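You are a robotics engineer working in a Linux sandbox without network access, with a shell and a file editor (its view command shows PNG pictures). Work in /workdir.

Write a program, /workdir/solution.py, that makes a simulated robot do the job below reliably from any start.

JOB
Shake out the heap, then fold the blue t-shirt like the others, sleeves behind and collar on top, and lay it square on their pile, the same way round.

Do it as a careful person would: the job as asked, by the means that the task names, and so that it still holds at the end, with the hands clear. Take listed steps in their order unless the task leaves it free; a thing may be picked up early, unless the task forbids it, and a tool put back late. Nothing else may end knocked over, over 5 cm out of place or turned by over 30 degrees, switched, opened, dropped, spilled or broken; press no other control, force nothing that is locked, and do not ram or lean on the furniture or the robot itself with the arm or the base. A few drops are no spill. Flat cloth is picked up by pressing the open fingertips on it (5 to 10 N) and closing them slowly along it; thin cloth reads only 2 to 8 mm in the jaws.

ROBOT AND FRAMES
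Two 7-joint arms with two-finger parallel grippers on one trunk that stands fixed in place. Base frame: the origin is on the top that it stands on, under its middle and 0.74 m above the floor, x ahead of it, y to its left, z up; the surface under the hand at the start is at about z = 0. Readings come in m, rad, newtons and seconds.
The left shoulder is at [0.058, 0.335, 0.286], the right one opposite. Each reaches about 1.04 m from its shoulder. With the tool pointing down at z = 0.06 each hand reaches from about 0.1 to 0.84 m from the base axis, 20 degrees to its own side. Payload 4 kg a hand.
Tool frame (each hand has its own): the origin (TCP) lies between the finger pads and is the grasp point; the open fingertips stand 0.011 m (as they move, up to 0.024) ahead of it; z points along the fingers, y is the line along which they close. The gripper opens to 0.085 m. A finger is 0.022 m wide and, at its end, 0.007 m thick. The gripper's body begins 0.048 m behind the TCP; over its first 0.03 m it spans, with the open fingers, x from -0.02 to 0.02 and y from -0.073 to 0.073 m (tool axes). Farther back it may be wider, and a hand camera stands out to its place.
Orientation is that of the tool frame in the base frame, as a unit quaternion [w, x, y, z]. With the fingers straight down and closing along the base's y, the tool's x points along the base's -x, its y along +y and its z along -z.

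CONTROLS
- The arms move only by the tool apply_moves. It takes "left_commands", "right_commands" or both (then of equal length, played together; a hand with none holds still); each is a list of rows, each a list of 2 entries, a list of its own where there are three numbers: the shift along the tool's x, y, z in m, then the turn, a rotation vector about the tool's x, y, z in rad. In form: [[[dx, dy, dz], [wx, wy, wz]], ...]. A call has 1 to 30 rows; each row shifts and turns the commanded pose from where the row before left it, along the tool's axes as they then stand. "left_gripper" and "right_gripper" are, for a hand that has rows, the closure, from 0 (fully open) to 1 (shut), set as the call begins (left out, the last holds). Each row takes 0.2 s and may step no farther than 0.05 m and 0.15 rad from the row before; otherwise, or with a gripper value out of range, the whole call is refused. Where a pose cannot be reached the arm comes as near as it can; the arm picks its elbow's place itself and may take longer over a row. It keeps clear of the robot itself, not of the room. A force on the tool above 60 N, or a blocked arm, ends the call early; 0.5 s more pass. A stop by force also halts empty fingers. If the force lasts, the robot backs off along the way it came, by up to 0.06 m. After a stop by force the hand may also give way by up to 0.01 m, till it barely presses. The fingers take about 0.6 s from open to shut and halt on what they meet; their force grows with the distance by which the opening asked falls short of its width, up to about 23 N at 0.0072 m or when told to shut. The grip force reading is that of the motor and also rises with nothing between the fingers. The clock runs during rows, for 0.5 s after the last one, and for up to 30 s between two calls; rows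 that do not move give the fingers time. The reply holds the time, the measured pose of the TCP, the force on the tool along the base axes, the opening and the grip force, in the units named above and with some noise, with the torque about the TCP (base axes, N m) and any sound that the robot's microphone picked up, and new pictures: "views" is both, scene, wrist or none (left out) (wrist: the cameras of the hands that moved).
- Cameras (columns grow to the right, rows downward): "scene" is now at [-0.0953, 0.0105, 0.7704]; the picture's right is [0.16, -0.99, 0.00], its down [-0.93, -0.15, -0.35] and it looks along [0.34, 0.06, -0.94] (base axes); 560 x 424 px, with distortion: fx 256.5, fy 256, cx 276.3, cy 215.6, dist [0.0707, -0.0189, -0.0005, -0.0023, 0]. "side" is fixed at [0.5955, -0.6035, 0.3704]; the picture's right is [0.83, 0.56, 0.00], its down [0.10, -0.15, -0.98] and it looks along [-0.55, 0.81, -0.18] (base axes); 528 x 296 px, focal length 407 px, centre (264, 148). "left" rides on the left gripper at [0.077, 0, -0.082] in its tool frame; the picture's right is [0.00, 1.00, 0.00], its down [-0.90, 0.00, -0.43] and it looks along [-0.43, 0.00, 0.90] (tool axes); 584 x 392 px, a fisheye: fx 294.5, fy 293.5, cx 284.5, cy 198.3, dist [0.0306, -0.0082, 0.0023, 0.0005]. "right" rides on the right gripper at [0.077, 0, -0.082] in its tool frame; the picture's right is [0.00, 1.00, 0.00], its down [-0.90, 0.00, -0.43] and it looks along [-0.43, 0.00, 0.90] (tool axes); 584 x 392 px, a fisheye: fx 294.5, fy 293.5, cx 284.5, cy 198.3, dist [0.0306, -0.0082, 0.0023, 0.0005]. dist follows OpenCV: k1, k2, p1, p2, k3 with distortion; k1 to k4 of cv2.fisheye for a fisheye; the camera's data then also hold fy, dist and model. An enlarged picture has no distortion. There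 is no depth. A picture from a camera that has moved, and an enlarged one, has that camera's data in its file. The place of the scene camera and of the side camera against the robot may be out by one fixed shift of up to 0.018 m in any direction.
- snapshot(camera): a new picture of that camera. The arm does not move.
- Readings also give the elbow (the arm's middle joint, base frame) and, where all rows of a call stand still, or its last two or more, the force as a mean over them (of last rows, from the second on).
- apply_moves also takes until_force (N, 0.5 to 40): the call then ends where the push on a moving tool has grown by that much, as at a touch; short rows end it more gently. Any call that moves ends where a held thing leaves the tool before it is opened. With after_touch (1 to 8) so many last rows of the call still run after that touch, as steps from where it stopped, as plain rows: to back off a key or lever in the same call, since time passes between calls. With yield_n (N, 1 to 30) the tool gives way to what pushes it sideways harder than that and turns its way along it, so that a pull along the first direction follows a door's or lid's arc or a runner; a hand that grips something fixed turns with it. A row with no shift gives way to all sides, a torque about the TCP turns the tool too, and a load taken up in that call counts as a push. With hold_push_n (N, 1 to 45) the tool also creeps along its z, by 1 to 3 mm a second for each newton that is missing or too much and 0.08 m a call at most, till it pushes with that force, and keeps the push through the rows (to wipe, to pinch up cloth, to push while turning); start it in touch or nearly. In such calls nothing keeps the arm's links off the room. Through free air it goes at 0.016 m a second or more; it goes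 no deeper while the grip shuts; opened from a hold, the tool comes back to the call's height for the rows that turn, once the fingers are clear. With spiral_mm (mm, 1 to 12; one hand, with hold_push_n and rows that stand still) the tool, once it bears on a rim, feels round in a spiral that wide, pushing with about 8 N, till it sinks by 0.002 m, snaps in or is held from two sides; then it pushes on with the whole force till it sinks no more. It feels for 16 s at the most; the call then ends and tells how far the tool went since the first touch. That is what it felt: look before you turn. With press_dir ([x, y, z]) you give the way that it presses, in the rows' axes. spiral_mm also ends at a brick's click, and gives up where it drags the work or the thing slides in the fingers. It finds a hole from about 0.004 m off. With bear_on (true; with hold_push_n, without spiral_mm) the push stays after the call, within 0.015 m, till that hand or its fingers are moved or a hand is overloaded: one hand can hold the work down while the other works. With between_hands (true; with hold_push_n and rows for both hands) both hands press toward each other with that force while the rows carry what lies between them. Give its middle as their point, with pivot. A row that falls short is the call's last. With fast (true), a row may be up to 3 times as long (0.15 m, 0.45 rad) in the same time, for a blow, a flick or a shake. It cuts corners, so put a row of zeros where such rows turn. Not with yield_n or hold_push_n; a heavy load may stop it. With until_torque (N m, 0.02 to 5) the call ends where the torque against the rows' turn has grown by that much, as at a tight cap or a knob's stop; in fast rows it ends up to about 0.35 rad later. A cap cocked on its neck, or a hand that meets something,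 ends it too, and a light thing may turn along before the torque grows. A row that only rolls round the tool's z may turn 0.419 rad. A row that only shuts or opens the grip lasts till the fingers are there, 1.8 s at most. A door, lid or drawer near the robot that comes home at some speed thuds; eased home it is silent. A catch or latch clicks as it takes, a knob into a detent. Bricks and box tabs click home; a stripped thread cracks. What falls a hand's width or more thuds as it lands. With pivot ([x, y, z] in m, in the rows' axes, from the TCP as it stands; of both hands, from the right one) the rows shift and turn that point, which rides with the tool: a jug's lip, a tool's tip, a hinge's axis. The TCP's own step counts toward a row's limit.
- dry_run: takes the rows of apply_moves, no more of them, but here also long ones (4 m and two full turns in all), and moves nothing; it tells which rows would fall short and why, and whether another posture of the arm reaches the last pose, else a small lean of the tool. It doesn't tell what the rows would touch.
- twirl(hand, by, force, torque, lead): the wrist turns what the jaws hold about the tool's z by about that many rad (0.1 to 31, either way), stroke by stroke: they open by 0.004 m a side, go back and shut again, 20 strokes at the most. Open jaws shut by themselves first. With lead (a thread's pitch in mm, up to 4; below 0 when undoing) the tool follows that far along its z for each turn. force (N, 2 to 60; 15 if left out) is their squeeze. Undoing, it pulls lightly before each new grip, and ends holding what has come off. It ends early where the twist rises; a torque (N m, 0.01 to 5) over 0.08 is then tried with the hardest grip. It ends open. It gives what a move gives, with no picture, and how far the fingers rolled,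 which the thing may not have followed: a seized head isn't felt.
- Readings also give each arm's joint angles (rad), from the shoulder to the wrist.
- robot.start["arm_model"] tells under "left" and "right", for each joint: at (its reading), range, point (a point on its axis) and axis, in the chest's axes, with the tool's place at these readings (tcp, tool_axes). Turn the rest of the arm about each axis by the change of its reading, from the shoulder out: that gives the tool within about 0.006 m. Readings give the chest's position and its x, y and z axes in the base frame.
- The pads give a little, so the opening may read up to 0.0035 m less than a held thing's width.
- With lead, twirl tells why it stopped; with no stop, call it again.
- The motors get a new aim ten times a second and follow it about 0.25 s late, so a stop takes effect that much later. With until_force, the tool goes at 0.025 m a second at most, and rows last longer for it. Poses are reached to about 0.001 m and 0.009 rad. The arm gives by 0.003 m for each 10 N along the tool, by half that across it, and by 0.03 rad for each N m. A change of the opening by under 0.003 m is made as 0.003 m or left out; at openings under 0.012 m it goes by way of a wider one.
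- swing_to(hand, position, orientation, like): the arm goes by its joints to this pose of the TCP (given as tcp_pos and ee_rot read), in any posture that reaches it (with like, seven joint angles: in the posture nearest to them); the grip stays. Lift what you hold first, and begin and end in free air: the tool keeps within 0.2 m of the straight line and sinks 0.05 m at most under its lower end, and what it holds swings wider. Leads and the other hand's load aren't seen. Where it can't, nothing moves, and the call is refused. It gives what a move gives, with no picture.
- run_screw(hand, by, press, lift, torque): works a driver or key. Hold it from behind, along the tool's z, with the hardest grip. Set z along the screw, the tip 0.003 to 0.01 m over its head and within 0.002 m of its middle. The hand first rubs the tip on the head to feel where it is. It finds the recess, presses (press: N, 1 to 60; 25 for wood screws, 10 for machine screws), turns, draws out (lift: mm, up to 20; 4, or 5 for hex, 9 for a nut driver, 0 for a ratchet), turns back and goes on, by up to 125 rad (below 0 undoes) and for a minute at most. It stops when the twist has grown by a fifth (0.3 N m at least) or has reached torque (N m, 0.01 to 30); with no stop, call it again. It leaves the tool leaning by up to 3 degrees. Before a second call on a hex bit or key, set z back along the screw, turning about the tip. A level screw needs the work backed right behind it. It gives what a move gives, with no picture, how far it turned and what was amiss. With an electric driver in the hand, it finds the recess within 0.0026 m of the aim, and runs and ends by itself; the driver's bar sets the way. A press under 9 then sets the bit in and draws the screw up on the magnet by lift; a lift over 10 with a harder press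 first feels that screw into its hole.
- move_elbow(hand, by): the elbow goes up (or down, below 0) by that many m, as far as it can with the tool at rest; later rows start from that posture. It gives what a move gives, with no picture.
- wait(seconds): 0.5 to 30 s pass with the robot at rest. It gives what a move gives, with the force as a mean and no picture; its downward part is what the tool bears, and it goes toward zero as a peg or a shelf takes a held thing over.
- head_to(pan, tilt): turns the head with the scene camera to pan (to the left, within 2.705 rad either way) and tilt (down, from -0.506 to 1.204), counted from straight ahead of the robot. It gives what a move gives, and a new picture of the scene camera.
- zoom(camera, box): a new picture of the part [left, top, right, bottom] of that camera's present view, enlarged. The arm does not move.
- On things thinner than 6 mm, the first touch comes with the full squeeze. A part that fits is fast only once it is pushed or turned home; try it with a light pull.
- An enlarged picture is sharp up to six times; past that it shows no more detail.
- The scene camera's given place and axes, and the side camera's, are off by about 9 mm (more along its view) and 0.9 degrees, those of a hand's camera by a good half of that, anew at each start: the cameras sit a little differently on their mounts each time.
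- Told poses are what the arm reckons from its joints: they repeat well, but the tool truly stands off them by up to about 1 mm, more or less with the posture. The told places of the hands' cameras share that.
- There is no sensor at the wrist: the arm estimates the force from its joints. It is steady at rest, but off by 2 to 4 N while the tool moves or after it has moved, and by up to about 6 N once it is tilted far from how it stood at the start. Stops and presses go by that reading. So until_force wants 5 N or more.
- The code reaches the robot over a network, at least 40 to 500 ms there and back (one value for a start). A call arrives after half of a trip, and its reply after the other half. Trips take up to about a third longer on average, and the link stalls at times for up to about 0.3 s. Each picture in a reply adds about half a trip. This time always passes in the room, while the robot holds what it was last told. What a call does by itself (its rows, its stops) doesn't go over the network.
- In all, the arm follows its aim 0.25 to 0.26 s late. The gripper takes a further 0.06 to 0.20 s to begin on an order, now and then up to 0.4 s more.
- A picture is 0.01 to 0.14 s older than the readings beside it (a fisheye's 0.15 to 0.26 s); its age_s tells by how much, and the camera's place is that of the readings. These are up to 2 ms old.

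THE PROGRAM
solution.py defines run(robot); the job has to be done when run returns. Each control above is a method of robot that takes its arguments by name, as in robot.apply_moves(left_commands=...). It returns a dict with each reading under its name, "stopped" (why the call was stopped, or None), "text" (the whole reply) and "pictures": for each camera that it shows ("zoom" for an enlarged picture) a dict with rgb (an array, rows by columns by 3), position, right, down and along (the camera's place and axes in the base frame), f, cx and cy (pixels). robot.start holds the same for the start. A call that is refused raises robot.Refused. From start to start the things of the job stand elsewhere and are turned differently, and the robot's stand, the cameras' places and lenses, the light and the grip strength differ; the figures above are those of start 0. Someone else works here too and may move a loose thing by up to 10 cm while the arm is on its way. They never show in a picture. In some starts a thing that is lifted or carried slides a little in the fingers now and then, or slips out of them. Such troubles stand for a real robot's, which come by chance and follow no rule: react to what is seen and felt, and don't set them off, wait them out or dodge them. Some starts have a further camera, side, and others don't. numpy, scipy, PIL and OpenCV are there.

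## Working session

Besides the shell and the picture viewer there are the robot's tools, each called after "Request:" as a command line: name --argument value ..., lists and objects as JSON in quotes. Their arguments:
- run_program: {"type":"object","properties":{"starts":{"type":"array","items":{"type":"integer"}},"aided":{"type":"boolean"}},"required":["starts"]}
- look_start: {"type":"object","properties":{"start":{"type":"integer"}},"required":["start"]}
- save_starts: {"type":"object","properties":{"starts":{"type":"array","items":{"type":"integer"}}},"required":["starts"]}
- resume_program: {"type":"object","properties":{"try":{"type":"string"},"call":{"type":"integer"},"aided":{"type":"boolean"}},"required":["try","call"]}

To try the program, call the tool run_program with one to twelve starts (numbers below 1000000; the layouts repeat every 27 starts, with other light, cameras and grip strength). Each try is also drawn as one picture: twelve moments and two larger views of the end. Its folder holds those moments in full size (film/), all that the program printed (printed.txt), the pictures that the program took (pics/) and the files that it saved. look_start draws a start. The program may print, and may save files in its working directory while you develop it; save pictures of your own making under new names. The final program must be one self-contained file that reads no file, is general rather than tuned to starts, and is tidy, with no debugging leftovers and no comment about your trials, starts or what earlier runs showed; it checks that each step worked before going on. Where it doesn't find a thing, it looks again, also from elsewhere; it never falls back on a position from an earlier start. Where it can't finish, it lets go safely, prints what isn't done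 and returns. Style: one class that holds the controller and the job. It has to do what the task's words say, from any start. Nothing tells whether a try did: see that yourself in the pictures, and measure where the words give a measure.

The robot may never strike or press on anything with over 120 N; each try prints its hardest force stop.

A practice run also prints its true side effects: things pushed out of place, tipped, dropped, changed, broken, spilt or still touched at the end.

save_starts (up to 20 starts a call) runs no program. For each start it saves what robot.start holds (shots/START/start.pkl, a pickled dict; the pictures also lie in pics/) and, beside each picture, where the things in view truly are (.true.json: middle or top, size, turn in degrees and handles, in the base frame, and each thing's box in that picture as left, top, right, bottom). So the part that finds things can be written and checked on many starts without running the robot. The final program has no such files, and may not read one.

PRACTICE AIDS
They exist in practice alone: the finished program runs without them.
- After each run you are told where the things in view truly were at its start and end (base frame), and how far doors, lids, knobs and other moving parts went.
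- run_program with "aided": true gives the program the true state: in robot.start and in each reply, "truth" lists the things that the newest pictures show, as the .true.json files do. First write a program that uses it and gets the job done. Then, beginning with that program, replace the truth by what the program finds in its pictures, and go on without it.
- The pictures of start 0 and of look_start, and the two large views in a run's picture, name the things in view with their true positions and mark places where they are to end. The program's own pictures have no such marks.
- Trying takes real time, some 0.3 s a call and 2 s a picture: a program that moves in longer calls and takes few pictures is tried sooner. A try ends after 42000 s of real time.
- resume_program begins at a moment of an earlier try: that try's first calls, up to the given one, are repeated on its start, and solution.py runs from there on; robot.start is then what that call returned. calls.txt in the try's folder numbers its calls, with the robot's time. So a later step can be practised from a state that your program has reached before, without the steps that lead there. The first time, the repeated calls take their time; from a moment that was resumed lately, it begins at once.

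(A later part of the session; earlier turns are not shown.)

```bash
cd /workdir/dev; cat src/c_see.py
```

```text
    # ---- Pictures ----

    def picture(self, camera, around=None):
        """A new picture, enlarged to what shows the points around, if any are given."""
        picture = dict(self.call("snapshot", camera=camera)["pictures"][camera], camera=camera)
        return picture if around is None else self.enlarged(picture, around)

    def enlarged(self, picture, around):
        pixels = self.project(picture, np.asarray(around, float))
        size = np.array(picture["rgb"].shape[1::-1])
        half = np.minimum((np.ptp(pixels, axis=0) / size).max(), 1) * size / 2
        middle = np.clip((pixels.min(0) + pixels.max(0)) / 2, half, size - half)
        reply = self.call("zoom", camera=picture["camera"], box=np.r_[middle - half, middle + half].astype(int).tolist())
        return dict(reply["pictures"]["zoom"], camera=picture["camera"])

    def in_camera(self, picture, points, mount):
        """Points in a camera's true axes. Its mount's error is a turn, an offset, and a shift against the robot."""
        turn, offset, shift = mount[picture["camera"]].reshape(3, 3)
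        axes = np.array([picture["right"], picture["down"], picture["along"]])
        return ((points - picture["position"] - shift) @ axes.T - offset) @ Rotation.from_rotvec(turn).as_matrix()

    def project(self, picture, points):
        x, y, z = np.moveaxis(self.in_camera(picture, points, self.mount), -1, 0)
        k = picture.get("dist", np.zeros(5))
        if picture.get("model") == "fisheye":
            angle = np.arctan2(np.hypot(x, y), z)
            scale = angle * np.polyval([*k[3::-1], 1], angle ** 2) / np.maximum(np.hypot(x, y), 1e-9)
            x, y, seen = x * scale, y * scale, angle < 1.2
        else:
            x, y = x / np.maximum(z, 1e-3), y / np.maximum(z, 1e-3)
            r2 = x * x + y * y
            scale, seen = np.polyval([k[4], k[1], k[0], 1], r2), r2 < 2.5
            x, y = (x * scale + 2 * k[2] * x * y + k[3] * (r2 + 2 * x * x),
                    y * scale + 2 * k[3] * x * y + k[2] * (r2 + 2 * y * y))
        pixels = np.stack([picture["f"] * x + picture["cx"], picture.get("fy", picture["f"]) * y + picture["cy"]], -1)
        return np.where(seen[..., None], pixels, -1e3)

    def sample(self, picture, points):
        """The colours that a picture shows at a grid of points, and where it shows them at all."""
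        pixels = self.project(picture, points).astype(np.float32)
        colours = cv2.remap(picture["rgb"].astype(np.float32), pixels, None, cv2.INTER_LINEAR, borderMode=cv2.BORDER_REPLICATE)
        return colours, np.all((pixels >= 0) & (pixels <= np.array(picture["rgb"].shape[1::-1]) - 1), -1)

    def top_view(self, picture, area, cell, height=0.0):
        """A picture laid on a level rectangle: its colours, where they are valid, and each cell's place."""
        steps = [np.arange(-half, half + cell / 2, cell) for half in area.half]
        places = area.centre + turned(np.stack(np.meshgrid(*steps), -1), area.angle)
        return *self.sample(picture, lifted(places, height)), places

    @staticmethod
    def blue(colours):
        red, green, blue = np.moveaxis(colours, -1, 0)
        return (blue > 1.35 * red + 8) & (green > 1.25 * red + 4)

    @staticmethod
    def yellow(colours):
        red, green, blue = np.moveaxis(colours, -1, 0)
        return (green > 1.55 * blue + 8) & (green > 0.72 * red) & (red > 60)

    @staticmethod
    def blob(mask):
        """The largest patch of a mask with its holes filled."""
        mask = cv2.morphologyEx(mask.astype(np.uint8), cv2.MORPH_OPEN, np.ones((3, 3), np.uint8))
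        contours = cv2.findContours(mask, cv2.RETR_EXTERNAL, cv2.CHAIN_APPROX_NONE)[0]
        largest = sorted(contours, key=cv2.contourArea)[-1:]
        return cv2.drawContours(np.zeros_like(mask), largest, -1, 1, cv2.FILLED) > 0

    # ---- Calibration: the table's grain must fall on the same places in all pictures ----

    def grain(self, picture, area, cell):
        colours, seen, places = self.top_view(picture, area, cell)
        light = np.log(colours.mean(-1) + 5)
        plain = seen & ~self.blue(colours) & ~self.yellow(colours) & (box_distance(self.table, places) < -0.01)
        plain &= np.abs(light - np.median(light[plain])) < 0.4
        plain &= (self.clearance(places, []) > 0.01) & (box_distance(self.basin, places) > 0.04)
        detail = cv2.GaussianBlur(light, (0, 0), 1.0) - cv2.GaussianBlur(light, (0, 0), 4.0)
        return np.clip(detail, -0.03, 0.03), cv2.erode(plain.astype(np.uint8), np.ones((11, 11), np.uint8)) > 0, places

    @staticmethod
    def matches(first, second, search, size=40):
        """Patches of one grain map found again in another: both places, and how sharply each way is told."""
        (detail, plain, places), (other, other_plain, _) = first, second
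        cell, found, sums = length(places[0, 1] - places[0, 0]), [], []
        for row, column in itertools.product(*(range(search, n - size - search, size // 2) for n in detail.shape)):
            patch = np.s_[row:row + size, column:column + size]
            if plain[patch].all() and other_plain[patch].all():
                window = other[row - search:row + size + search, column - search:column + size + search]
                sums.append(cv2.matchTemplate(window, detail[patch], cv2.TM_CCOEFF_NORMED))
                _, peak, _, (x, y) = cv2.minMaxLoc(sums[-1])
                if peak < 0.5 or not (0 < x < 2 * search and 0 < y < 2 * search):
                    continue
                slope = np.array(np.gradient(sums[-1][y - 1:y + 2, x - 1:x + 2]))[::-1, 1, 1]
                near = sums[-1][y - 1:y + 2, x - 1:x + 2]
                mixed = (near[0, 2] + near[2, 0] - near[0, 0] - near[2, 2]) / 4
                curve = np.array([[2 * peak - near[1, 0] - near[1, 2], mixed], [mixed, 2 * peak - near[0, 1] - near[2, 1]]])
                if np.linalg.eigvalsh(curve)[0] > 0.003:
                    shift = np.array([x, y]) - search + np.clip(np.linalg.solve(curve, slope), -1, 1)
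                    place = places[patch].mean((0, 1))
                    found.append((place, place + shift * cell, np.linalg.cholesky(curve).T))
        return found

    def on_table(self, picture, places, mount):
        """Where what was put at these places comes to lie under other mounts."""
        rays = self.in_camera(picture, lifted(places, 0), self.mount)
        frame = self.in_camera(picture, np.vstack([np.zeros(3), np.eye(3)]), mount)
        back = np.linalg.inv(frame[1:] - frame[0])
        eye, rays = -frame[0] @ back, rays @ back
        return eye[:2] - rays[:, :2] * eye[2] / rays[:, 2:]

    def calibrate(self, overviews, close_ups):
        """Fits the cameras' mounts; returns how many patches of grain agree with the fit."""
        area, cell = box((0.15, 0), 0, (0.6, 0.6)), 0.002
        spread = {camera: np.repeat([0.009, 0.006, 0.008] if camera == "scene" else [0.005, 0.003, 1e-5], 3)
                  for camera in self.mount}
        pictures = overviews + close_ups

        def mounts(values):
            return {camera: part * spread[camera] for camera, part in zip(spread, values.reshape(-1, 9))}

        def misfits(values):
            return np.concatenate([np.zeros((0, 2))] + [np.einsum("nij,nj->ni", sharpness, self.on_table(
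                one, here, mounts(values)) - self.on_table(other, there, mounts(values))) / (0.2 * cell)
                for one, other, here, there, sharpness in pairs])

        def residuals(values, tolerance):
            misfit = misfits(values)
            size = length(misfit)[:, None] / tolerance + 1e-9
            return np.r_[values, (misfit * np.sqrt(np.log1p(size ** 2)) / size).ravel()]

        values = np.zeros(9 * len(spread))
        for search, tolerances in ((24, (8, 3, 1.5)), (8, (2, 1))):
            maps, pairs = [self.grain(picture, area, cell) for picture in pictures], []
            for i, j in itertools.combinations(range(len(pictures)), 2):
                found = self.matches(maps[i], maps[j], search)
                if found:
                    pairs.append((pictures[i], pictures[j], *map(np.array, zip(*found))))
            for tolerance in tolerances:
                values = least_squares(residuals, values, args=(tolerance,), max_nfev=12).x
            agreeing = int((length(misfits(values)) < 1.5).sum())
            self.mount = mounts(values)
        return agreeing

    # ---- Finding the table, the basin and the pile ----

    @staticmethod
    def best_rectangle(score, places, seed, angles):
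        """The rectangle round the seed that holds the greatest sum of a score map."""
        cell, side = length(places[0, 1] - places[0, 0]), max(score.shape)
        centre = (seed - places[0, 0]) / cell
        best = (-np.inf,)
        for angle in angles:
            basis = turned(np.eye(2), angle).T
            upright = cv2.warpAffine(score.astype(np.float32), np.c_[basis, centre - basis.sum(1) * (side - 0.5)],
                                     (2 * side, 2 * side), flags=cv2.INTER_LINEAR | cv2.WARP_INVERSE_MAP)
            sums = cv2.integral(upright - 1e-3)
            low, high = np.full(2, side - 12), np.full(2, side + 12)
            for axis in (0, 1) * 3:
                table = sums if axis == 0 else sums.T
                run = table[high[1 - axis]] - table[low[1 - axis]]
                low[axis], high[axis] = run[:side].argmin(), side + run[side:].argmax()
                total = run[high[axis]] - run[low[axis]]
            if total > best[0]:
                best = (total, box(seed + turned((low + high) / 2 - side, angle) * cell, angle, (high - low) / 2 * cell))
        return best[1]

    def fit_rectangle(self, score, places, seed):
        rough = self.best_rectangle(score, places, seed, np.radians(np.arange(0, 90, 5)))
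        return self.best_rectangle(score, places, seed, rough.angle + np.radians(np.arange(-4, 4.1, 0.5)))

    def find_table(self, pictures):
        """The table top is the rectangle that is coloured like the ground round the robot's middle."""
        total = count = 0
        for picture in pictures:
            colours, seen, places = self.top_view(picture, box((0.1, 0), 0, (0.9, 0.9)), 0.006)
            shade = np.log(cv2.GaussianBlur(colours, (0, 0), 1.0) + 5)
            shade -= np.median(shade[seen & (length(places - (0.08, 0.03)) < 0.25)], 0)
            light = shade.mean(-1)
            unlike = np.hypot(np.minimum(light, 0) / 0.33, length(shade - light[..., None]) / 0.14)
            cloth = self.blue(colours) | self.yellow(colours)
            total, count = total + np.clip(2 - 2 * unlike, -1, 0.7) * (seen & ~cloth), count + seen
        return self.fit_rectangle(total / np.maximum(count, 1), places, np.array([0.15, 0.0]))

    def find_basin(self, picture, near, radius):
        """The basin's rim is four straight edges at its height. Returns how clear they are, and the basin."""
        def search(centre, reach, cell, angles):
            best, (long, short) = (-np.inf,), np.round((BASIN_HALF - 0.002) / cell).astype(int)
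            colours, seen, places = self.top_view(picture, box(centre, 0, (reach + 0.2,) * 2), cell, BASIN_HEIGHT)
            light, middle = np.log(colours.mean(-1) + 20), (len(seen) - 1) / 2
            free = seen & (box_distance(self.table, places) < 0.12) & ~self.blue(colours) & ~self.yellow(colours)
            layers = np.dstack([cv2.GaussianBlur(light, (0, 0), 0.8), free, light - np.median(light[free])])
            for angle in angles:
                warp = cv2.getRotationMatrix2D((middle, middle), np.degrees(angle), 1)
                light, free, pale = np.moveaxis(cv2.warpAffine(layers.astype(np.float32), warp, seen.shape), -1, 0)
                score = 0
                for axis, offset, run in ((1, long, short), (0, short, long)):
                    edge = np.abs(np.gradient(light, axis=axis)) - np.abs(np.gradient(light, axis=1 - axis))
                    edge = np.clip(edge, 0, 0.05) * free * (pale > -0.5)
                    edge = cv2.blur(edge, (int(1.7 * run) | 1, 3) if axis == 0 else (3, int(1.7 * run) | 1))
                    score = score + sum(np.log(np.roll(edge, sense * offset, axis) + 1e-3) for sense in (-1, 1))
                inside = np.abs(np.arange(len(seen)) - middle) * cell <= reach
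                row, column = np.unravel_index(np.where(np.outer(inside, inside), score, -np.inf).argmax(), seen.shape)
                if score[row, column] > best[0]:
                    best = (score[row, column], places.mean((0, 1)) + turned([column - middle, row - middle], angle) * cell, angle)
            return best

        _, centre, angle = search(near, radius, 0.004, np.radians(np.arange(0, 180, 3)))
        score, centre, angle = search(centre, 0.015, 0.002, angle + np.radians(np.arange(-3, 3.1, 0.5)))
        return np.exp(score / 4), box(centre, angle, BASIN_HALF, BASIN_HEIGHT)

    def find_pile(self, picture):
        """The pile's top as a rectangle whose angle points to its collar, or None."""
        colours, seen, places = self.top_view(picture, box((0, 0.1), 0, (0.7, 0.7)), 0.005, PILE_HEIGHT)
        top = self.blob(self.yellow(colours) & seen & (box_distance(self.table, places) < 0.01))
        if not 0.02 < top.sum() * 0.005 ** 2 < 0.07:
            return None
        seed = places[top].mean(0)
        colours, seen, places = self.top_view(picture, box(seed, 0, (0.18, 0.18)), 0.0015, PILE_HEIGHT)
        pile = self.fit_rectangle(2.0 * self.blob(self.yellow(colours) & seen) - 1, places, seed)
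        if pile.half[1] > pile.half[0]:
            pile = box(pile.centre, pile.angle + np.pi / 2, pile.half[::-1])
        light = np.log(self.top_view(picture, box(pile.centre, pile.angle, pile.half - (0.01, 0.03)), 0.001, PILE_HEIGHT)[0].mean(-1) + 5)
        seams = np.abs(cv2.GaussianBlur(light, (0, 0), 2) - cv2.GaussianBlur(light, (0, 0), 6)).mean(0)
        collar = pile.angle + np.pi * (seams[:32].mean() > seams[-32:].mean())
        return box(pile.centre + COLLAR_RISE / 2 * unit(collar), wrap(collar), pile.half + (COLLAR_RISE / 2, 0), PILE_HEIGHT)

    # ---- Finding the shirt ----

    def find_print(self, colours, cloth, places):
        """Where on the cloth the print's yellow body shows, and its pale wings, which are its upper part. Either may be None."""
        body = self.yellow(colours) & cloth
        if body.sum() * CELL ** 2 < 1e-4:
            return None, None
        middle = places[body].mean(0)
        red = colours[..., 0]
        pale = cloth & ~self.blue(colours) & (colours[..., 2] > 0.7 * red) & (red > 0.6 * np.median(red[body]))
        wings = self.blob(pale & (length(places - middle) < 0.05))
        return middle, places[wings].mean(0) if wings.sum() * CELL ** 2 > 2e-4 else None

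    def find_shirt(self, pictures, height=0.006):
        """The ground that the shirt covers in all of the pictures at once, or None."""
        covered, found = True, False
        for picture in pictures:
            colours, seen, places = self.top_view(picture, box(self.table.centre, 0, (0.78, 0.78)), CELL, height)
            yellow = self.yellow(colours) & (box_distance(self.pile, places) > 0.05) & (box_distance(self.table, places) < 0)
            cloth = (self.blue(colours) | yellow) & seen & (box_distance(self.table, places) < 0.05)
            cloth = self.blob(cv2.morphologyEx(cloth.astype(np.uint8), cv2.MORPH_CLOSE, np.ones((3, 3) if len(pictures) == 1 else (5, 5), np.uint8)))
            covered, found = covered & (cloth | ~seen | (colours.mean(-1) < 45)), found | cloth
        mask = self.blob(covered & found).astype(np.uint8)
        if mask.sum() * CELL ** 2 < 0.04 * SHIRT_AREA:
            return None
        columns, rows = cv2.findContours(mask, cv2.RETR_EXTERNAL, cv2.CHAIN_APPROX_NONE)[0][0][:, 0].T
        outside, inside = (cv2.distanceTransform(part, cv2.DIST_L2, cv2.DIST_MASK_PRECISE) for part in (1 - mask, mask))
        emblem, wings = self.find_print(colours, cloth, places)
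        return SimpleNamespace(
            mask=mask, places=places, points=places[mask > 0], rim=places[rows, columns], emblem=emblem, wings=wings,
            share=mask.sum() * CELL ** 2 / SHIRT_AREA, distance=(outside - inside + mask - 0.5) * CELL)

    @staticmethod
    def outside(shirt, points):
        """How far plane points lie outside the shirt, negative on it."""
        return map_coordinates(shirt.distance, np.moveaxis(points - shirt.places[0, 0], -1, 0)[::-1] / CELL, order=1, mode="nearest")

    def fit_shape(self, shirt, edge, guesses, tries=1):
        """Fits points of an outline to the shirt's. Returns the misfit, and the frame at the hem's middle facing the collar."""
        inner = edge * 0.8 + (0.03, 0)

        def misfit(pose):
            on_edge, within = (self.outside(shirt, pose[..., None, :2] + turned(part, pose[..., 2:])) for part in (edge, inner))
            return np.minimum(np.abs(on_edge), 0.02).mean(-1) + np.clip(within, 0, 0.02).mean(-1)

        misfits, fits = misfit(guesses), []
        while np.isfinite(misfits).any() and len(fits) < tries:
            best = guesses[misfits.argmin()]
            misfits[np.abs(wrap(guesses[:, 2] - best[2])) < 0.4] = np.inf
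            fit = minimize(misfit, best, method="Nelder-Mead", options=dict(
                initial_simplex=best + np.vstack([np.zeros(3), np.diag([0.01, 0.01, 0.05])]), xatol=3e-4, fatol=1e-5))
            fits.append((fit.fun, box(fit.x[:2], wrap(fit.x[2]), (0, 0))))
        return min(fits, key=lambda fit: fit[0], default=(np.inf, None))

    def fit_hem(self, shirt):
        """Fits the shirt's lower part, however the rest lies. An edge that the print comes near to is a fold, not the hem."""
        edge, rim = along_edges(OUTLINE, 90), shirt.rim[::3]
        one, other = (rim[i] for i in np.nonzero(np.abs(length(rim[:, None] - rim) - HEM_WIDTH + 0.01) < 0.025))
        guesses = np.c_[(one + other) / 2, bearing(other - one) + np.pi / 2]
        if shirt.emblem is not None:
            guesses = guesses[((shirt.emblem - guesses[:, :2]) * unit(guesses[:, 2])).sum(1) > 0.1]
        return self.fit_shape(shirt, edge[edge[:, 0] < 0.16], guesses, 4)

    def fit_front(self, shirt):
        """Fits the shirt as lying face up, with each side spread or tucked under, and with its hem maybe turned over.

        The frame also tells which sides are spread, by how much the hem falls short, and what share of the rest is filled."""
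        middle, fits = shirt.points.mean(0), []
        angles = bearing(shirt.emblem - middle) + np.arange(-0.8, 0.81, 0.04)
        guesses = np.c_[shirt.emblem - turned(PRINT_AT, angles), angles]
        for spread in ((), (1,), (-1,), (1, -1)):
            left, right = (1 if side in spread else self.CREASE for side in (1, -1))
            edge = along_edges(np.clip(OUTLINE, (0, -right), (1, left)), 140)
            firm = (edge[:, 0] > 0.06) & ((np.abs(edge[:, 0] - 0.31) > 0.085) | (np.abs(edge[:, 1]) < 0.105))
            misfit, frame = self.fit_shape(shirt, edge[firm], guesses)
            along, across = local(frame, shirt.points).T
            frame.short = along[np.abs(across) < 0.04].min(initial=0.1)
            edge[:, 0] = np.maximum(edge[:, 0], frame.short)
            frame.spread, frame.filled = spread, shirt.share * SHIRT_AREA / cv2.contourArea(edge.astype(np.float32))
            fits.append((misfit, frame))
        return min(fits, key=lambda fit: fit[0])

    def flank(self, shirt, frame, side):
        """How far out a side of the shirt lies at the stations along it."""
        along, across = local(frame, shirt.points).T
        return np.array([(side * across[np.abs(along - station) < 0.01]).max(initial=0) for station in STATIONS])

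    def has_moved(self, colour, before, after):
        """Whether a colour shows in new places; an arm can only hide it."""
        old, new = (colour(picture["rgb"].astype(np.float32)) for picture in (before, after))
        thing = self.blob(old)
        new &= after["rgb"].max(-1) > 0.6 * np.median(before["rgb"][thing].max(-1))
        new &= cv2.dilate(thing.astype(np.uint8), np.ones((41, 41), np.uint8)) > 0
        new &= cv2.dilate((old | thing).astype(np.uint8), np.ones((5, 5), np.uint8)) == 0
        return self.blob(new).sum() > 25
```

```bash
cd /workdir/dev; cat src/d_room.py src/e_cloth.py
```

```text
    # ---- Room on the table ----

    def clearance(self, points, things):
        """How far plane points lie from the robot's feet and from the things."""
        gaps = [length(points - self.shoulder[hand][:2]) - 0.05 for hand in HANDS]
        gaps += [box_distance(thing, points) for thing in (box((0, 0), 0, (0.09, 0.05)), self.pile, *things)]
        return np.min(gaps, 0)

    def spots(self, outline, angles, basin):
        """For each angle the best place for a garment of this outline, as (handicap, place, angle). Sleeves need little room."""
        rim, found = along_edges(outline, 80), []
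        sleeve = np.abs(rim[:, 1]) > 0.165
        grid = np.mgrid[0.27:0.55:0.0125, -0.25:0.2:0.0125].reshape(2, -1).T
        for angle in angles:
            offset = turned(rim.mean(0), angle)
            points = grid[:, None] + turned(rim, angle) - offset
            room = np.minimum(self.clearance(points, [basin]) + 0.015 * sleeve, 0.045 * sleeve - box_distance(self.table, points))
            reach = np.array([length(points[:, rim[:, 0] < 0.03] - self.shoulder[hand][:2]) for hand in HANDS])
            handicap = (600 * np.maximum(0.04 - room.min(1), 0) + 90 * length(grid - HANDIEST)
                        + 200 * np.maximum(0.22 - reach.min((0, 2)), 0) + 200 * np.maximum(reach.max((0, 2)) - 0.76, 0))
            found.append((handicap.min(), grid[handicap.argmin()] - offset, angle))
        return sorted(found, key=lambda spot: spot[0])

    def basin_ways(self, heap):
        """Ways to slide the basin along an edge of the table, those that leave the best room for the shirt first."""
        def free(basin):
            return (box_distance(self.table, basin.centre) < -0.059 and box_distance(basin, heap).min() > 0.01
                    and self.clearance(along_edges(box_corners(basin), 60), []).min() > 0.025)

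        ways, start, limit = [], local(self.table, self.basin.centre), self.table.half - 0.06
        square = self.basin.angle + wrap(4 * (self.table.angle - self.basin.angle)) / 4
        for axis, sense, turn in itertools.product((0, 1), (-1, 1), np.radians((0, -45, 45, -90, 90))):
            lane, forward = start.copy(), -np.sign(start[1 - axis]) * np.eye(2)[1 - axis]
            lane[axis] = sense * limit[axis]
            for run in np.arange(0.6, 0.1, -0.02) if length(lane - start) < 0.22 else ():
                way = [box(placed(self.table, lane + share * run * forward), square + share * turn, BASIN_HALF, BASIN_HEIGHT)
                       for share in np.linspace(0.05, 1, 10)]
                if all(map(free, way)):
                    handicap = np.mean([spot[0] for spot in self.spots(OUTLINE, np.radians((55, 85, 100)), way[-1])])
                    ways.append((handicap + 2 * abs(turn) + 5 * run, [self.basin, *way[::3]]))
                    break
        return [way for _, way in sorted(ways, key=lambda entry: entry[0])]

    def basin_plan(self, way, things):
        """The easiest plan for sliding the basin through these poses by the middle of one of its walls."""
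        choices = []
        for hand, wall in itertools.product(HANDS, range(4)):
            outward = [basin.angle + wall * np.pi / 2 for basin in way]
            grips = [(basin.centre + (BASIN_HALF[wall % 2] - 0.005) * unit(angle), angle + np.pi / 2)
                     for basin, angle in zip(way, outward)]
            if all(0.2 < length(place - self.shoulder[hand][:2]) < 0.75 for place, _ in grips):
                above = [waypoint(place, BASIN_HEIGHT + 0.05, yaw, FIXED) for place, yaw in (grips[0], grips[-1])]
                held = [waypoint(place, BASIN_HEIGHT - 0.024, yaw, FIXED) for place, yaw in grips]
                lookout = waypoint((grips[0][0] + way[0].centre) / 2, 0.27, grips[0][1], CARRY)
                choices.append({hand: [lookout, above[0], *held, above[1]]})
        return self.easiest(self.drafts(choices), things) if choices else None

    # ---- Handling cloth ----

    @staticmethod
    def approach(place, yaw, gap, floor=0.0):
        """Three waypoints down to the cloth. Open fingers are shorter than shut ones."""
        return [waypoint(place, floor + 0.15, yaw, CARRY), waypoint(place, floor + 0.04, yaw, PINCH),
                waypoint(place, floor + 0.009 - 0.013 * (gap / FULL_GAP) ** 2, yaw, PINCH)]

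    def set_down(self, place, yaw, ahead, lean=0.0, floor=0.0):
        """Three waypoints that tip the held pleat over ahead, and draw the fingers out from under it."""
        return [waypoint(place, floor + 0.012, yaw, PLACE, lean * ahead),
                waypoint(place + self.WIPE * ahead, floor + self.WIPE_RISE, yaw, PLACE, lean * ahead),
                waypoint(place + self.WIPE * ahead, floor + 0.13, yaw, CARRY, lean * ahead / 2)]

    def holding(self, hands):
        return all(self.state[hand + "_finger_gap"] > 0.0012 for hand in hands)

    def pinch(self, plan, shirt, gap, sweeps, at=1):
        """Follows a plan down the approach at that waypoint, presses, and shuts the jaws while they sweep along the cloth."""
        self.set_out(plan, gap=gap)
        if at > 1:
            self.follow(plan, 1, at)
        if self.has_moved(self.blue, shirt.overview, self.follow(plan, at, at + 1, views="scene")["pictures"]["scene"]):
            raise Setback("the shirt has been moved")
        self.follow(plan, at + 1, at + 2, step=0.02)
        still, press = {hand: [] for hand in plan.hands}, dict(hold_push_n=7)
        for _ in range(4):
            self.move(still, rest=3, **press)
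            if all(self.state[hand + "_force"][2] > 3.5 for hand in plan.hands):
                break
        shares = np.array([[0.34], [0.67], [1], [1]])
        self.move(self.shifted({hand: shares * np.r_[sweep, 0] for hand, sweep in zip(plan.hands, sweeps)}), gap=0, **press)
        if not self.holding(plan.hands):
            self.move(still, rest=2, **press)
        self.check_hold(plan.hands)

    def check_hold(self, hands):
        if not self.holding(hands):
            raise Setback("the cloth is not in the jaws")

    def let_go(self, plan, at, gap=0.02):
        """Opens the jaws at the waypoint where a set_down begins, and follows the plan to its end."""
        self.follow(plan, at, at + 1, step=0.015, gap=gap, rest=2)
        self.withdraw(plan, at + 1)

    # ---- Shaking out ----

    def far_ends(self, shirt, aslant):
        """Grips at the two ends of the shirt's longest extent, or of the longest that lies well aslant to it."""
        chords = (shirt.rim[::2, None] - shirt.rim[::2]).reshape(-1, 2)
        longest = bearing(chords[length(chords).argmax()])
        if aslant:
            longest = bearing(chords[(length(chords) * (np.abs(np.sin(bearing(chords) - longest)) > 0.55)).argmax()])
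        frame = box(shirt.points.mean(0), longest, (0, 0))
        for _ in range(1 if aslant else 2):
            along, across = local(frame, shirt.points).T
            ends = placed(frame, [[end - sense * self.HEAP_INSET, across[sense * (end - along) < 0.014].mean()]
                                  for sense, end in ((1, along.max()), (-1, along.min()))])
            frame.angle = bearing(ends[0] - ends[1])
        return ends

    def hem_corners(self, shirt, frame):
        rim, grips = local(frame, shirt.rim), []
        for side in (1, -1):
            corner = rim[(rim @ (-1, side) - 10 * np.maximum(length(rim - OUTLINE[0] * (1, side)) - 0.05, 0)).argmax()]
            grips.append(corner + (self.HEM_INSET, -side * (self.HEM_GAP / 2 - self.HEM_OUT)))
        return placed(frame, grips)

    def hanging_plan(self, grips, gap, sweep, freedom, roll):
        """A plan that lifts the shirt by two places; with no roll the jaws close across the line between them."""
        span, choices = length(grips[0] - grips[1]) - 2 * sweep, []
        for pair in (grips, grips[::-1]):
            line = bearing(pair[0] - pair[1])
            turn = wrap(np.pi / 2 - line)
            if abs(turn) < 1.9:
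                yaws = {hand: line + roll + np.pi * (hand == "left") for hand in HANDS}
                choices.append({hand: self.approach(grip, yaws[hand], gap) + [
                    waypoint(grip - SIDE[hand] * sweep * unit(line), 0.12, yaws[hand], CARRY),
                    waypoint(self.middle + (0, SIDE[hand] * span / 2), HANG_HEIGHT, yaws[hand] + turn, freedom, (0, 0.15 * SIDE[hand]))]
                    for hand, grip in zip(HANDS, pair)})
        return self.easiest(self.drafts(choices, back=False, flip=2 * np.pi if freedom is LOOSE and not roll else np.pi), [self.basin])

    def hang_up(self, shirt, grips, gap, sweep, freedom, roll):
        """Lifts the shirt by two places, draws it taut and shakes it."""
        span, plan = length(grips[0] - grips[1]) - 2 * sweep, self.hanging_plan(grips, gap, sweep, freedom, roll)
        if not plan.clear:
            plan = self.hanging_plan(grips, gap, sweep, freedom, np.pi / 2 - roll)
        self.pinch(plan, shirt, gap, [route[plan.keys[4], :2] - route[plan.keys[3], :2] for route in plan.routes.values()])
        self.follow(plan, 3, 5)
        if self.holding(HANDS):
            self.move(self.shifted({hand: [(0, SIDE[hand] * (0.5 - span) / 2, 0)] for hand in HANDS}), step=0.01, until_force=6)
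        strokes = np.array([(0, 0, 0), *self.SHAKE * 2, (0, 0, 0), (0, 0, 0), (0, 0, 0)])
        self.travel(self.shifted({hand: strokes - (0, SIDE[hand] * self.SLACK, 0) for hand in HANDS}), step=0.145, fast=True)

    def front_shows(self, by_hem):
        """Whether the hanging shirt turns its front to the robot. A print that hangs upside down may be on a flap of its back."""
        middle = np.mean([self.here(hand)[:3] for hand in HANDS], 0)
        places = np.stack(np.meshgrid(np.arange(-0.15, 0.15, CELL), np.arange(-0.46, 0.03, CELL)), -1)
        points = middle + np.concatenate([0 * places[..., :1], places], -1)
        colours, _ = self.sample(self.picture("scene", points[::20, ::20].reshape(-1, 3)), points)
        emblem, wings = self.find_print(colours, self.blob(self.blue(colours) | self.yellow(colours)), places)
        return emblem is not None and (by_hem or wings is None or wings[1] > emblem[1])

    def lay_out(self, spots, depth, freedom):
        """Trails the hanging shirt down on the best of the spots: (handicap, held edge's place, its way, turn of the hands)."""
        now = {hand: self.here(hand) for hand in HANDS}
        span, drafts = length(now["left"][:2] - now["right"][:2]), []
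        for handicap, place, ahead, turn in sorted(spots, key=lambda spot: spot[0])[:5]:
            routes = {}
            for hand in HANDS:
                offset, yaw = (0, SIDE[hand] * span / 2), now[hand][3] + turn
                end, first = place + turned(offset, turn), place - (depth + self.DRAG) * ahead
                route = [now[hand]] + [
                    waypoint(now[hand][:2] - offset + share * (first - now[hand][:2] + offset) + turned(offset, share * turn),
                             HANG_HEIGHT + share * (depth + 0.04 - HANG_HEIGHT), now[hand][3] + share * turn, freedom)
                    for share in (1 / 3, 2 / 3, 1)]
                route += [waypoint(end - (depth + self.DRAG - 0.03) * ahead, depth - 0.02, yaw, freedom),
                          waypoint(end - 0.045 * ahead, 0.035, yaw, CARRY, 0.8 * self.LEAN * ahead), *self.set_down(end, yaw, ahead, self.LEAN)]
                routes[hand] = route + [self.parked(hand, route[-1])]
            drafts.append(self.draft(routes, True, handicap))
        plan = self.easiest(drafts, [self.basin])
        self.follow(plan, 0, 6)
        self.let_go(plan, 6)

    def shake_roughly(self, shirt, grips, depth):
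        """Shakes the shirt by any two places, and lays it so that its hem is likely to be free and face up."""
        self.tucked = None
        angles = np.radians(np.arange(-172.5, 180, 15))
        spots = self.spots(np.where(HUNG_OUTLINE > 0.3, depth, HUNG_OUTLINE), angles[np.abs(np.sin(angles)) < 0.8], self.basin)
        self.hang_up(shirt, grips, self.HEAP_GAP, self.HEAP_SWEEP, LOOSE, 0)
        front = np.pi * self.front_shows(by_hem=False)
        self.lay_out([(handicap, place, -unit(angle), wrap(angle - front)) for handicap, place, angle in spots
                      if np.cos(angle - front) > 0], depth, LOOSE)

    def shake_by_ends(self, shirt, aslant):
        self.shake_roughly(shirt, self.far_ends(shirt, aslant), 0.31)

    def shake_by_shoulders(self, shirt, frame):
        rim = local(frame, shirt.rim)
        corners = placed(frame, [rim[(rim @ (1, side)).argmax()] for side in (1, -1)])
        grips = np.array([shirt.points[length(shirt.points - corner) < 0.03].mean(0) for corner in corners])
        self.shake_roughly(shirt, grips, np.clip(local(frame, grips)[:, 0].max(), 0.31, 0.39))

    def shake_by_hem(self, shirt, frame):
        """Ends with the shirt face up, and with its collar pointing a way from which the hands can turn it to the pile."""
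        self.hang_up(shirt, self.hem_corners(shirt, frame), self.HEM_GAP, self.HEM_SWEEP, CARRY, np.pi / 2)
        front = np.pi * self.front_shows(by_hem=True)
        self.lay_out([(handicap, place, -unit(angle), wrap(angle - front)) for handicap, place, angle in self.flat_spots
                      if abs(wrap(angle - front)) < 2], SHIRT_LENGTH - 0.02, CARRY)
        self.tucked = set()

    # ---- Folding ----

    def tuck(self, shirt, frame):
        """Lifts the shirt by the ends of a crease till a side hangs free, and lays it back with that side trailing under."""
        side = frame.spread[0]
        crease = self.CREASE + self.ROLL
        if len(frame.spread) == 1:
            crease += np.clip(self.CREASE - np.median(self.flank(shirt, frame, -side)), -0.005, 0.005)
        line = box(placed(frame, (0, side * (crease + self.TAPER * SHIRT_LENGTH / 2))), frame.angle - side * self.TAPER, (0, 0))
        along, across = local(line, shirt.points).T
        on_line = along[np.abs(across + side * 0.004) < CELL]
        ends = placed(line, [(on_line.min() + self.TUCK_INSET, 0), (on_line.max() - self.TUCK_INSET, 0)])
        inward, height = unit(line.angle - side * np.pi / 2), np.clip((side * across).max() + self.TUCK_CLEAR, 0.08, 0.15)
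        gap, yaw, routes = self.TUCK_GAP, line.angle, []
        for grip, sense in zip(ends, (-1, 1)):
            held = grip + gap / 2 * inward + sense * self.TAUT * unit(line.angle)
            arc = [(0.8 * height, height, 0), (height + self.OVERSHOOT, height - 0.01, 0), (0.04, 0.035, 0.8)]
            routes.append(self.approach(grip, yaw, gap)
                          + [waypoint(held + way * inward, up, yaw, CARRY, -lean * self.TUCK_LEAN * inward) for way, up, lean in arc]
                          + self.set_down(held + self.TUCK_END * inward, yaw, -inward, self.TUCK_LEAN))
        choices = [dict(zip(HANDS, pair)) for pair in (routes, routes[::-1]) if pair[0][0][1] > pair[1][0][1] - 0.12]
        plan = self.easiest(self.drafts(choices), [self.basin])
        self.pinch(plan, shirt, gap, [gap / 2 * inward] * 2)
        self.tucked.add(side)
        self.follow(plan, 3, 5, step=self.TUCK_STEP)
        self.follow(plan, 5, 7, step=self.TUCK_STEP)
        self.let_go(plan, 7)

    def way_to_pile(self, start, facing):
        """Places and facings for the hanging shirt, between the mast and the left arm's column to the pile's collar end."""
        goal = placed(self.pile, (self.pile.half[0] + self.RUN_UP, 0))
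        stops = [(*start, facing), (*PASSAGE[0], 1.05), (*PASSAGE[1], 1.2), (*goal, self.pile.angle)]
        if goal[1] > 0.33:
            stops.insert(3, (-0.17, 0.29, (self.pile.angle + 0.9) / 2))
        return np.vstack([np.linspace(one, other, int(abs(one[2] - other[2]) / 0.5) + 2)[1:] for one, other in zip(stops, stops[1:])])

    def stacking_plan(self, middle, angle, half):
        """A plan for both hands from the strip's middle to the pile and back; also the waypoint where the trailing begins."""
        drop, ahead = self.FOLDED_LENGTH - self.FOLD_GAP / 2, -unit(self.pile.angle)
        top, end = middle + 0.9 * drop * unit(angle), placed(self.pile, (self.FOLD_END + self.FOLD_GAP / 2 - self.pile.half[0], 0))
        way, routes, taut = self.way_to_pile(top, angle), {}, half + self.FOLD_TAUT
        for hand, side in SIDE.items():
            yaw, last_yaw = angle + np.pi / 2, self.pile.angle + np.pi / 2
            here, there = side * taut * unit(yaw), side * taut * unit(last_yaw)
            carried = [waypoint(stop[:2] + side * taut * unit(stop[2] + np.pi / 2), self.CARRY_HEIGHT, stop[2] + np.pi / 2, THREAD) for stop in way]
            routes[hand] = [
                *self.approach(middle + side * half * unit(yaw), yaw, self.FOLD_GAP, 0.002),
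                waypoint(top + here, drop + 0.02, yaw, CARRY), waypoint(top + here, self.CARRY_HEIGHT, yaw, HANG), *carried,
                *np.linspace(waypoint(way[-1, :2] + there, PILE_HEIGHT + drop - self.DIP, last_yaw, HANG), waypoint(
                    end + there - 0.03 * ahead, PILE_HEIGHT + 0.04, last_yaw, CARRY, 0.8 * self.FOLD_LEAN * ahead), 5),
                *self.set_down(end + there, last_yaw, ahead, self.FOLD_LEAN, PILE_HEIGHT + self.FOLD_FLOOR), *carried[-2::-1]]
        return self.easiest(self.drafts([routes]), [self.basin, self.pile]), 5 + len(way)

    def stack(self, shirt, frame):
        """Lifts the strip by its middle, so that it hangs in half, and trails it over the pile with the collar half on top."""
        self.locate_pile()
        self.turn_head(FRONT_VIEW)
        left, right = (np.polyfit(STATIONS, side * self.flank(shirt, frame, side), 1) for side in (1, -1))
        slope, offset = (left + right) / 2
        frame = box(placed(frame, (0, offset)), frame.angle + slope, (0, 0))
        fold = local(frame, shirt.rim)[:, 0].max() - self.FOLDED_LENGTH
        plan, over = self.stacking_plan(placed(frame, (fold, 0)), frame.angle, np.polyval(left - right, fold) / 2 - self.FOLD_INSET)
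        self.pinch(plan, shirt, self.FOLD_GAP, [self.FOLD_SWEEP * self.FOLD_GAP * unit(frame.angle)] * 2)
        try:
            for first, last, step in ((3, 5, 0.03), (5, over, 0.035), (over, over + 6, 0.025)):
                self.check_hold(HANDS)
                self.follow(plan, first, last, step=step)
        except Setback:
            self.retrace(plan, 4, over + 6)
            raise
        self.let_go(plan, over + 6, self.FOLD_OPEN)

    def fetch(self, shirt):
        """Brings the shirt back to the middle of the table with one hand, from the pile or from where it has fallen."""
        self.tucked = None
        grip, choices = shirt.points[self.outside(shirt, shirt.points).argmin()], []
        stops = np.array([self.middle] + [stop for stop in (*PASSAGE, (-0.17, 0.29)) if stop[0] > grip[0] - 0.06] + [grip])
        for hand in HANDS:
            yaws = np.unwrap(self.azimuth(hand, stops)) + np.pi
            way = [waypoint(stop, FETCH_HEIGHT, yaw, ROAM) for stop, yaw in zip(stops, yaws)]
            down = self.approach(grip, yaws[-1], self.HEAP_GAP, PILE_HEIGHT * (box_distance(self.pile, grip) < 0.02))
            choices.append({hand: [*way, *down, down[0], *way[::-1], waypoint(self.middle, 0.1, yaws[0], LOOSE), way[0]]})
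        plan, at = self.easiest(self.drafts(choices, flip=np.pi / 2), [self.basin]), len(stops) + 1
        try:
            self.pinch(plan, shirt, self.HEAP_GAP, [(self.HEAP_SWEEP, 0)], at)
        except Setback:
            self.retrace(plan, 0, at + 2)
            raise
        self.follow(plan, at + 2, len(plan.keys) - 3, step=0.035)
        self.let_go(plan, len(plan.keys) - 3, self.HEAP_GAP)

    def squared(self, shirt, angle):
        """The rectangle that the folded shirt fills, facing about that way, with the collar's rise included."""
        near = box_distance(box(shirt.points.mean(0), 0, (0.3, 0.3)), shirt.places) < 0
        window = np.ix_(near.any(1), near.any(0))
        shape = self.best_rectangle(2.0 * shirt.mask[window] - 1, shirt.places[window], shirt.points.mean(0),
                                    angle + np.radians(np.arange(-14, 14.1, 1)))
        return box(placed(shape, (COLLAR_RISE / 2, 0)), shape.angle, shape.half + (COLLAR_RISE / 2, 0))

    HEAP_INSET, HEAP_GAP, HEM_GAP, HEM_OUT, HEM_INSET = 0.015, 0.04, 0.034, 0.004, 0.017
    HEAP_SWEEP, HEM_SWEEP = 0.003, 0.011
    LEAN, WIPE, WIPE_RISE, DRAG, SLACK = 0.2, 0.03, 0.025, 0.06, 0.009
    SHAKE = [(0.09, 0, -0.03), (0, 0, 0.015)]
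    TAPER, CREASE, ROLL, TUCK_GAP, TUCK_INSET, TUCK_CLEAR, TUCK_LEAN, TUCK_END, TUCK_STEP, OVERSHOOT, TAUT = 0.015, 0.08, 0.005, 0.036, 0.016, 0.005, 0.5, 0.0, 0.025, 0.028, 0.002
    FOLDED_LENGTH, FOLD_INSET, FOLD_GAP, FOLD_SWEEP, FOLD_END, FOLD_LEAN, FOLD_FLOOR, FOLD_OPEN, FOLD_TAUT = 0.228, 0.014, 0.06, 0.5, -0.012, 0.5, 0.006, 0.03, 0.003
    CARRY_HEIGHT, RUN_UP, DIP = 0.28, 0.012, 0.0
```

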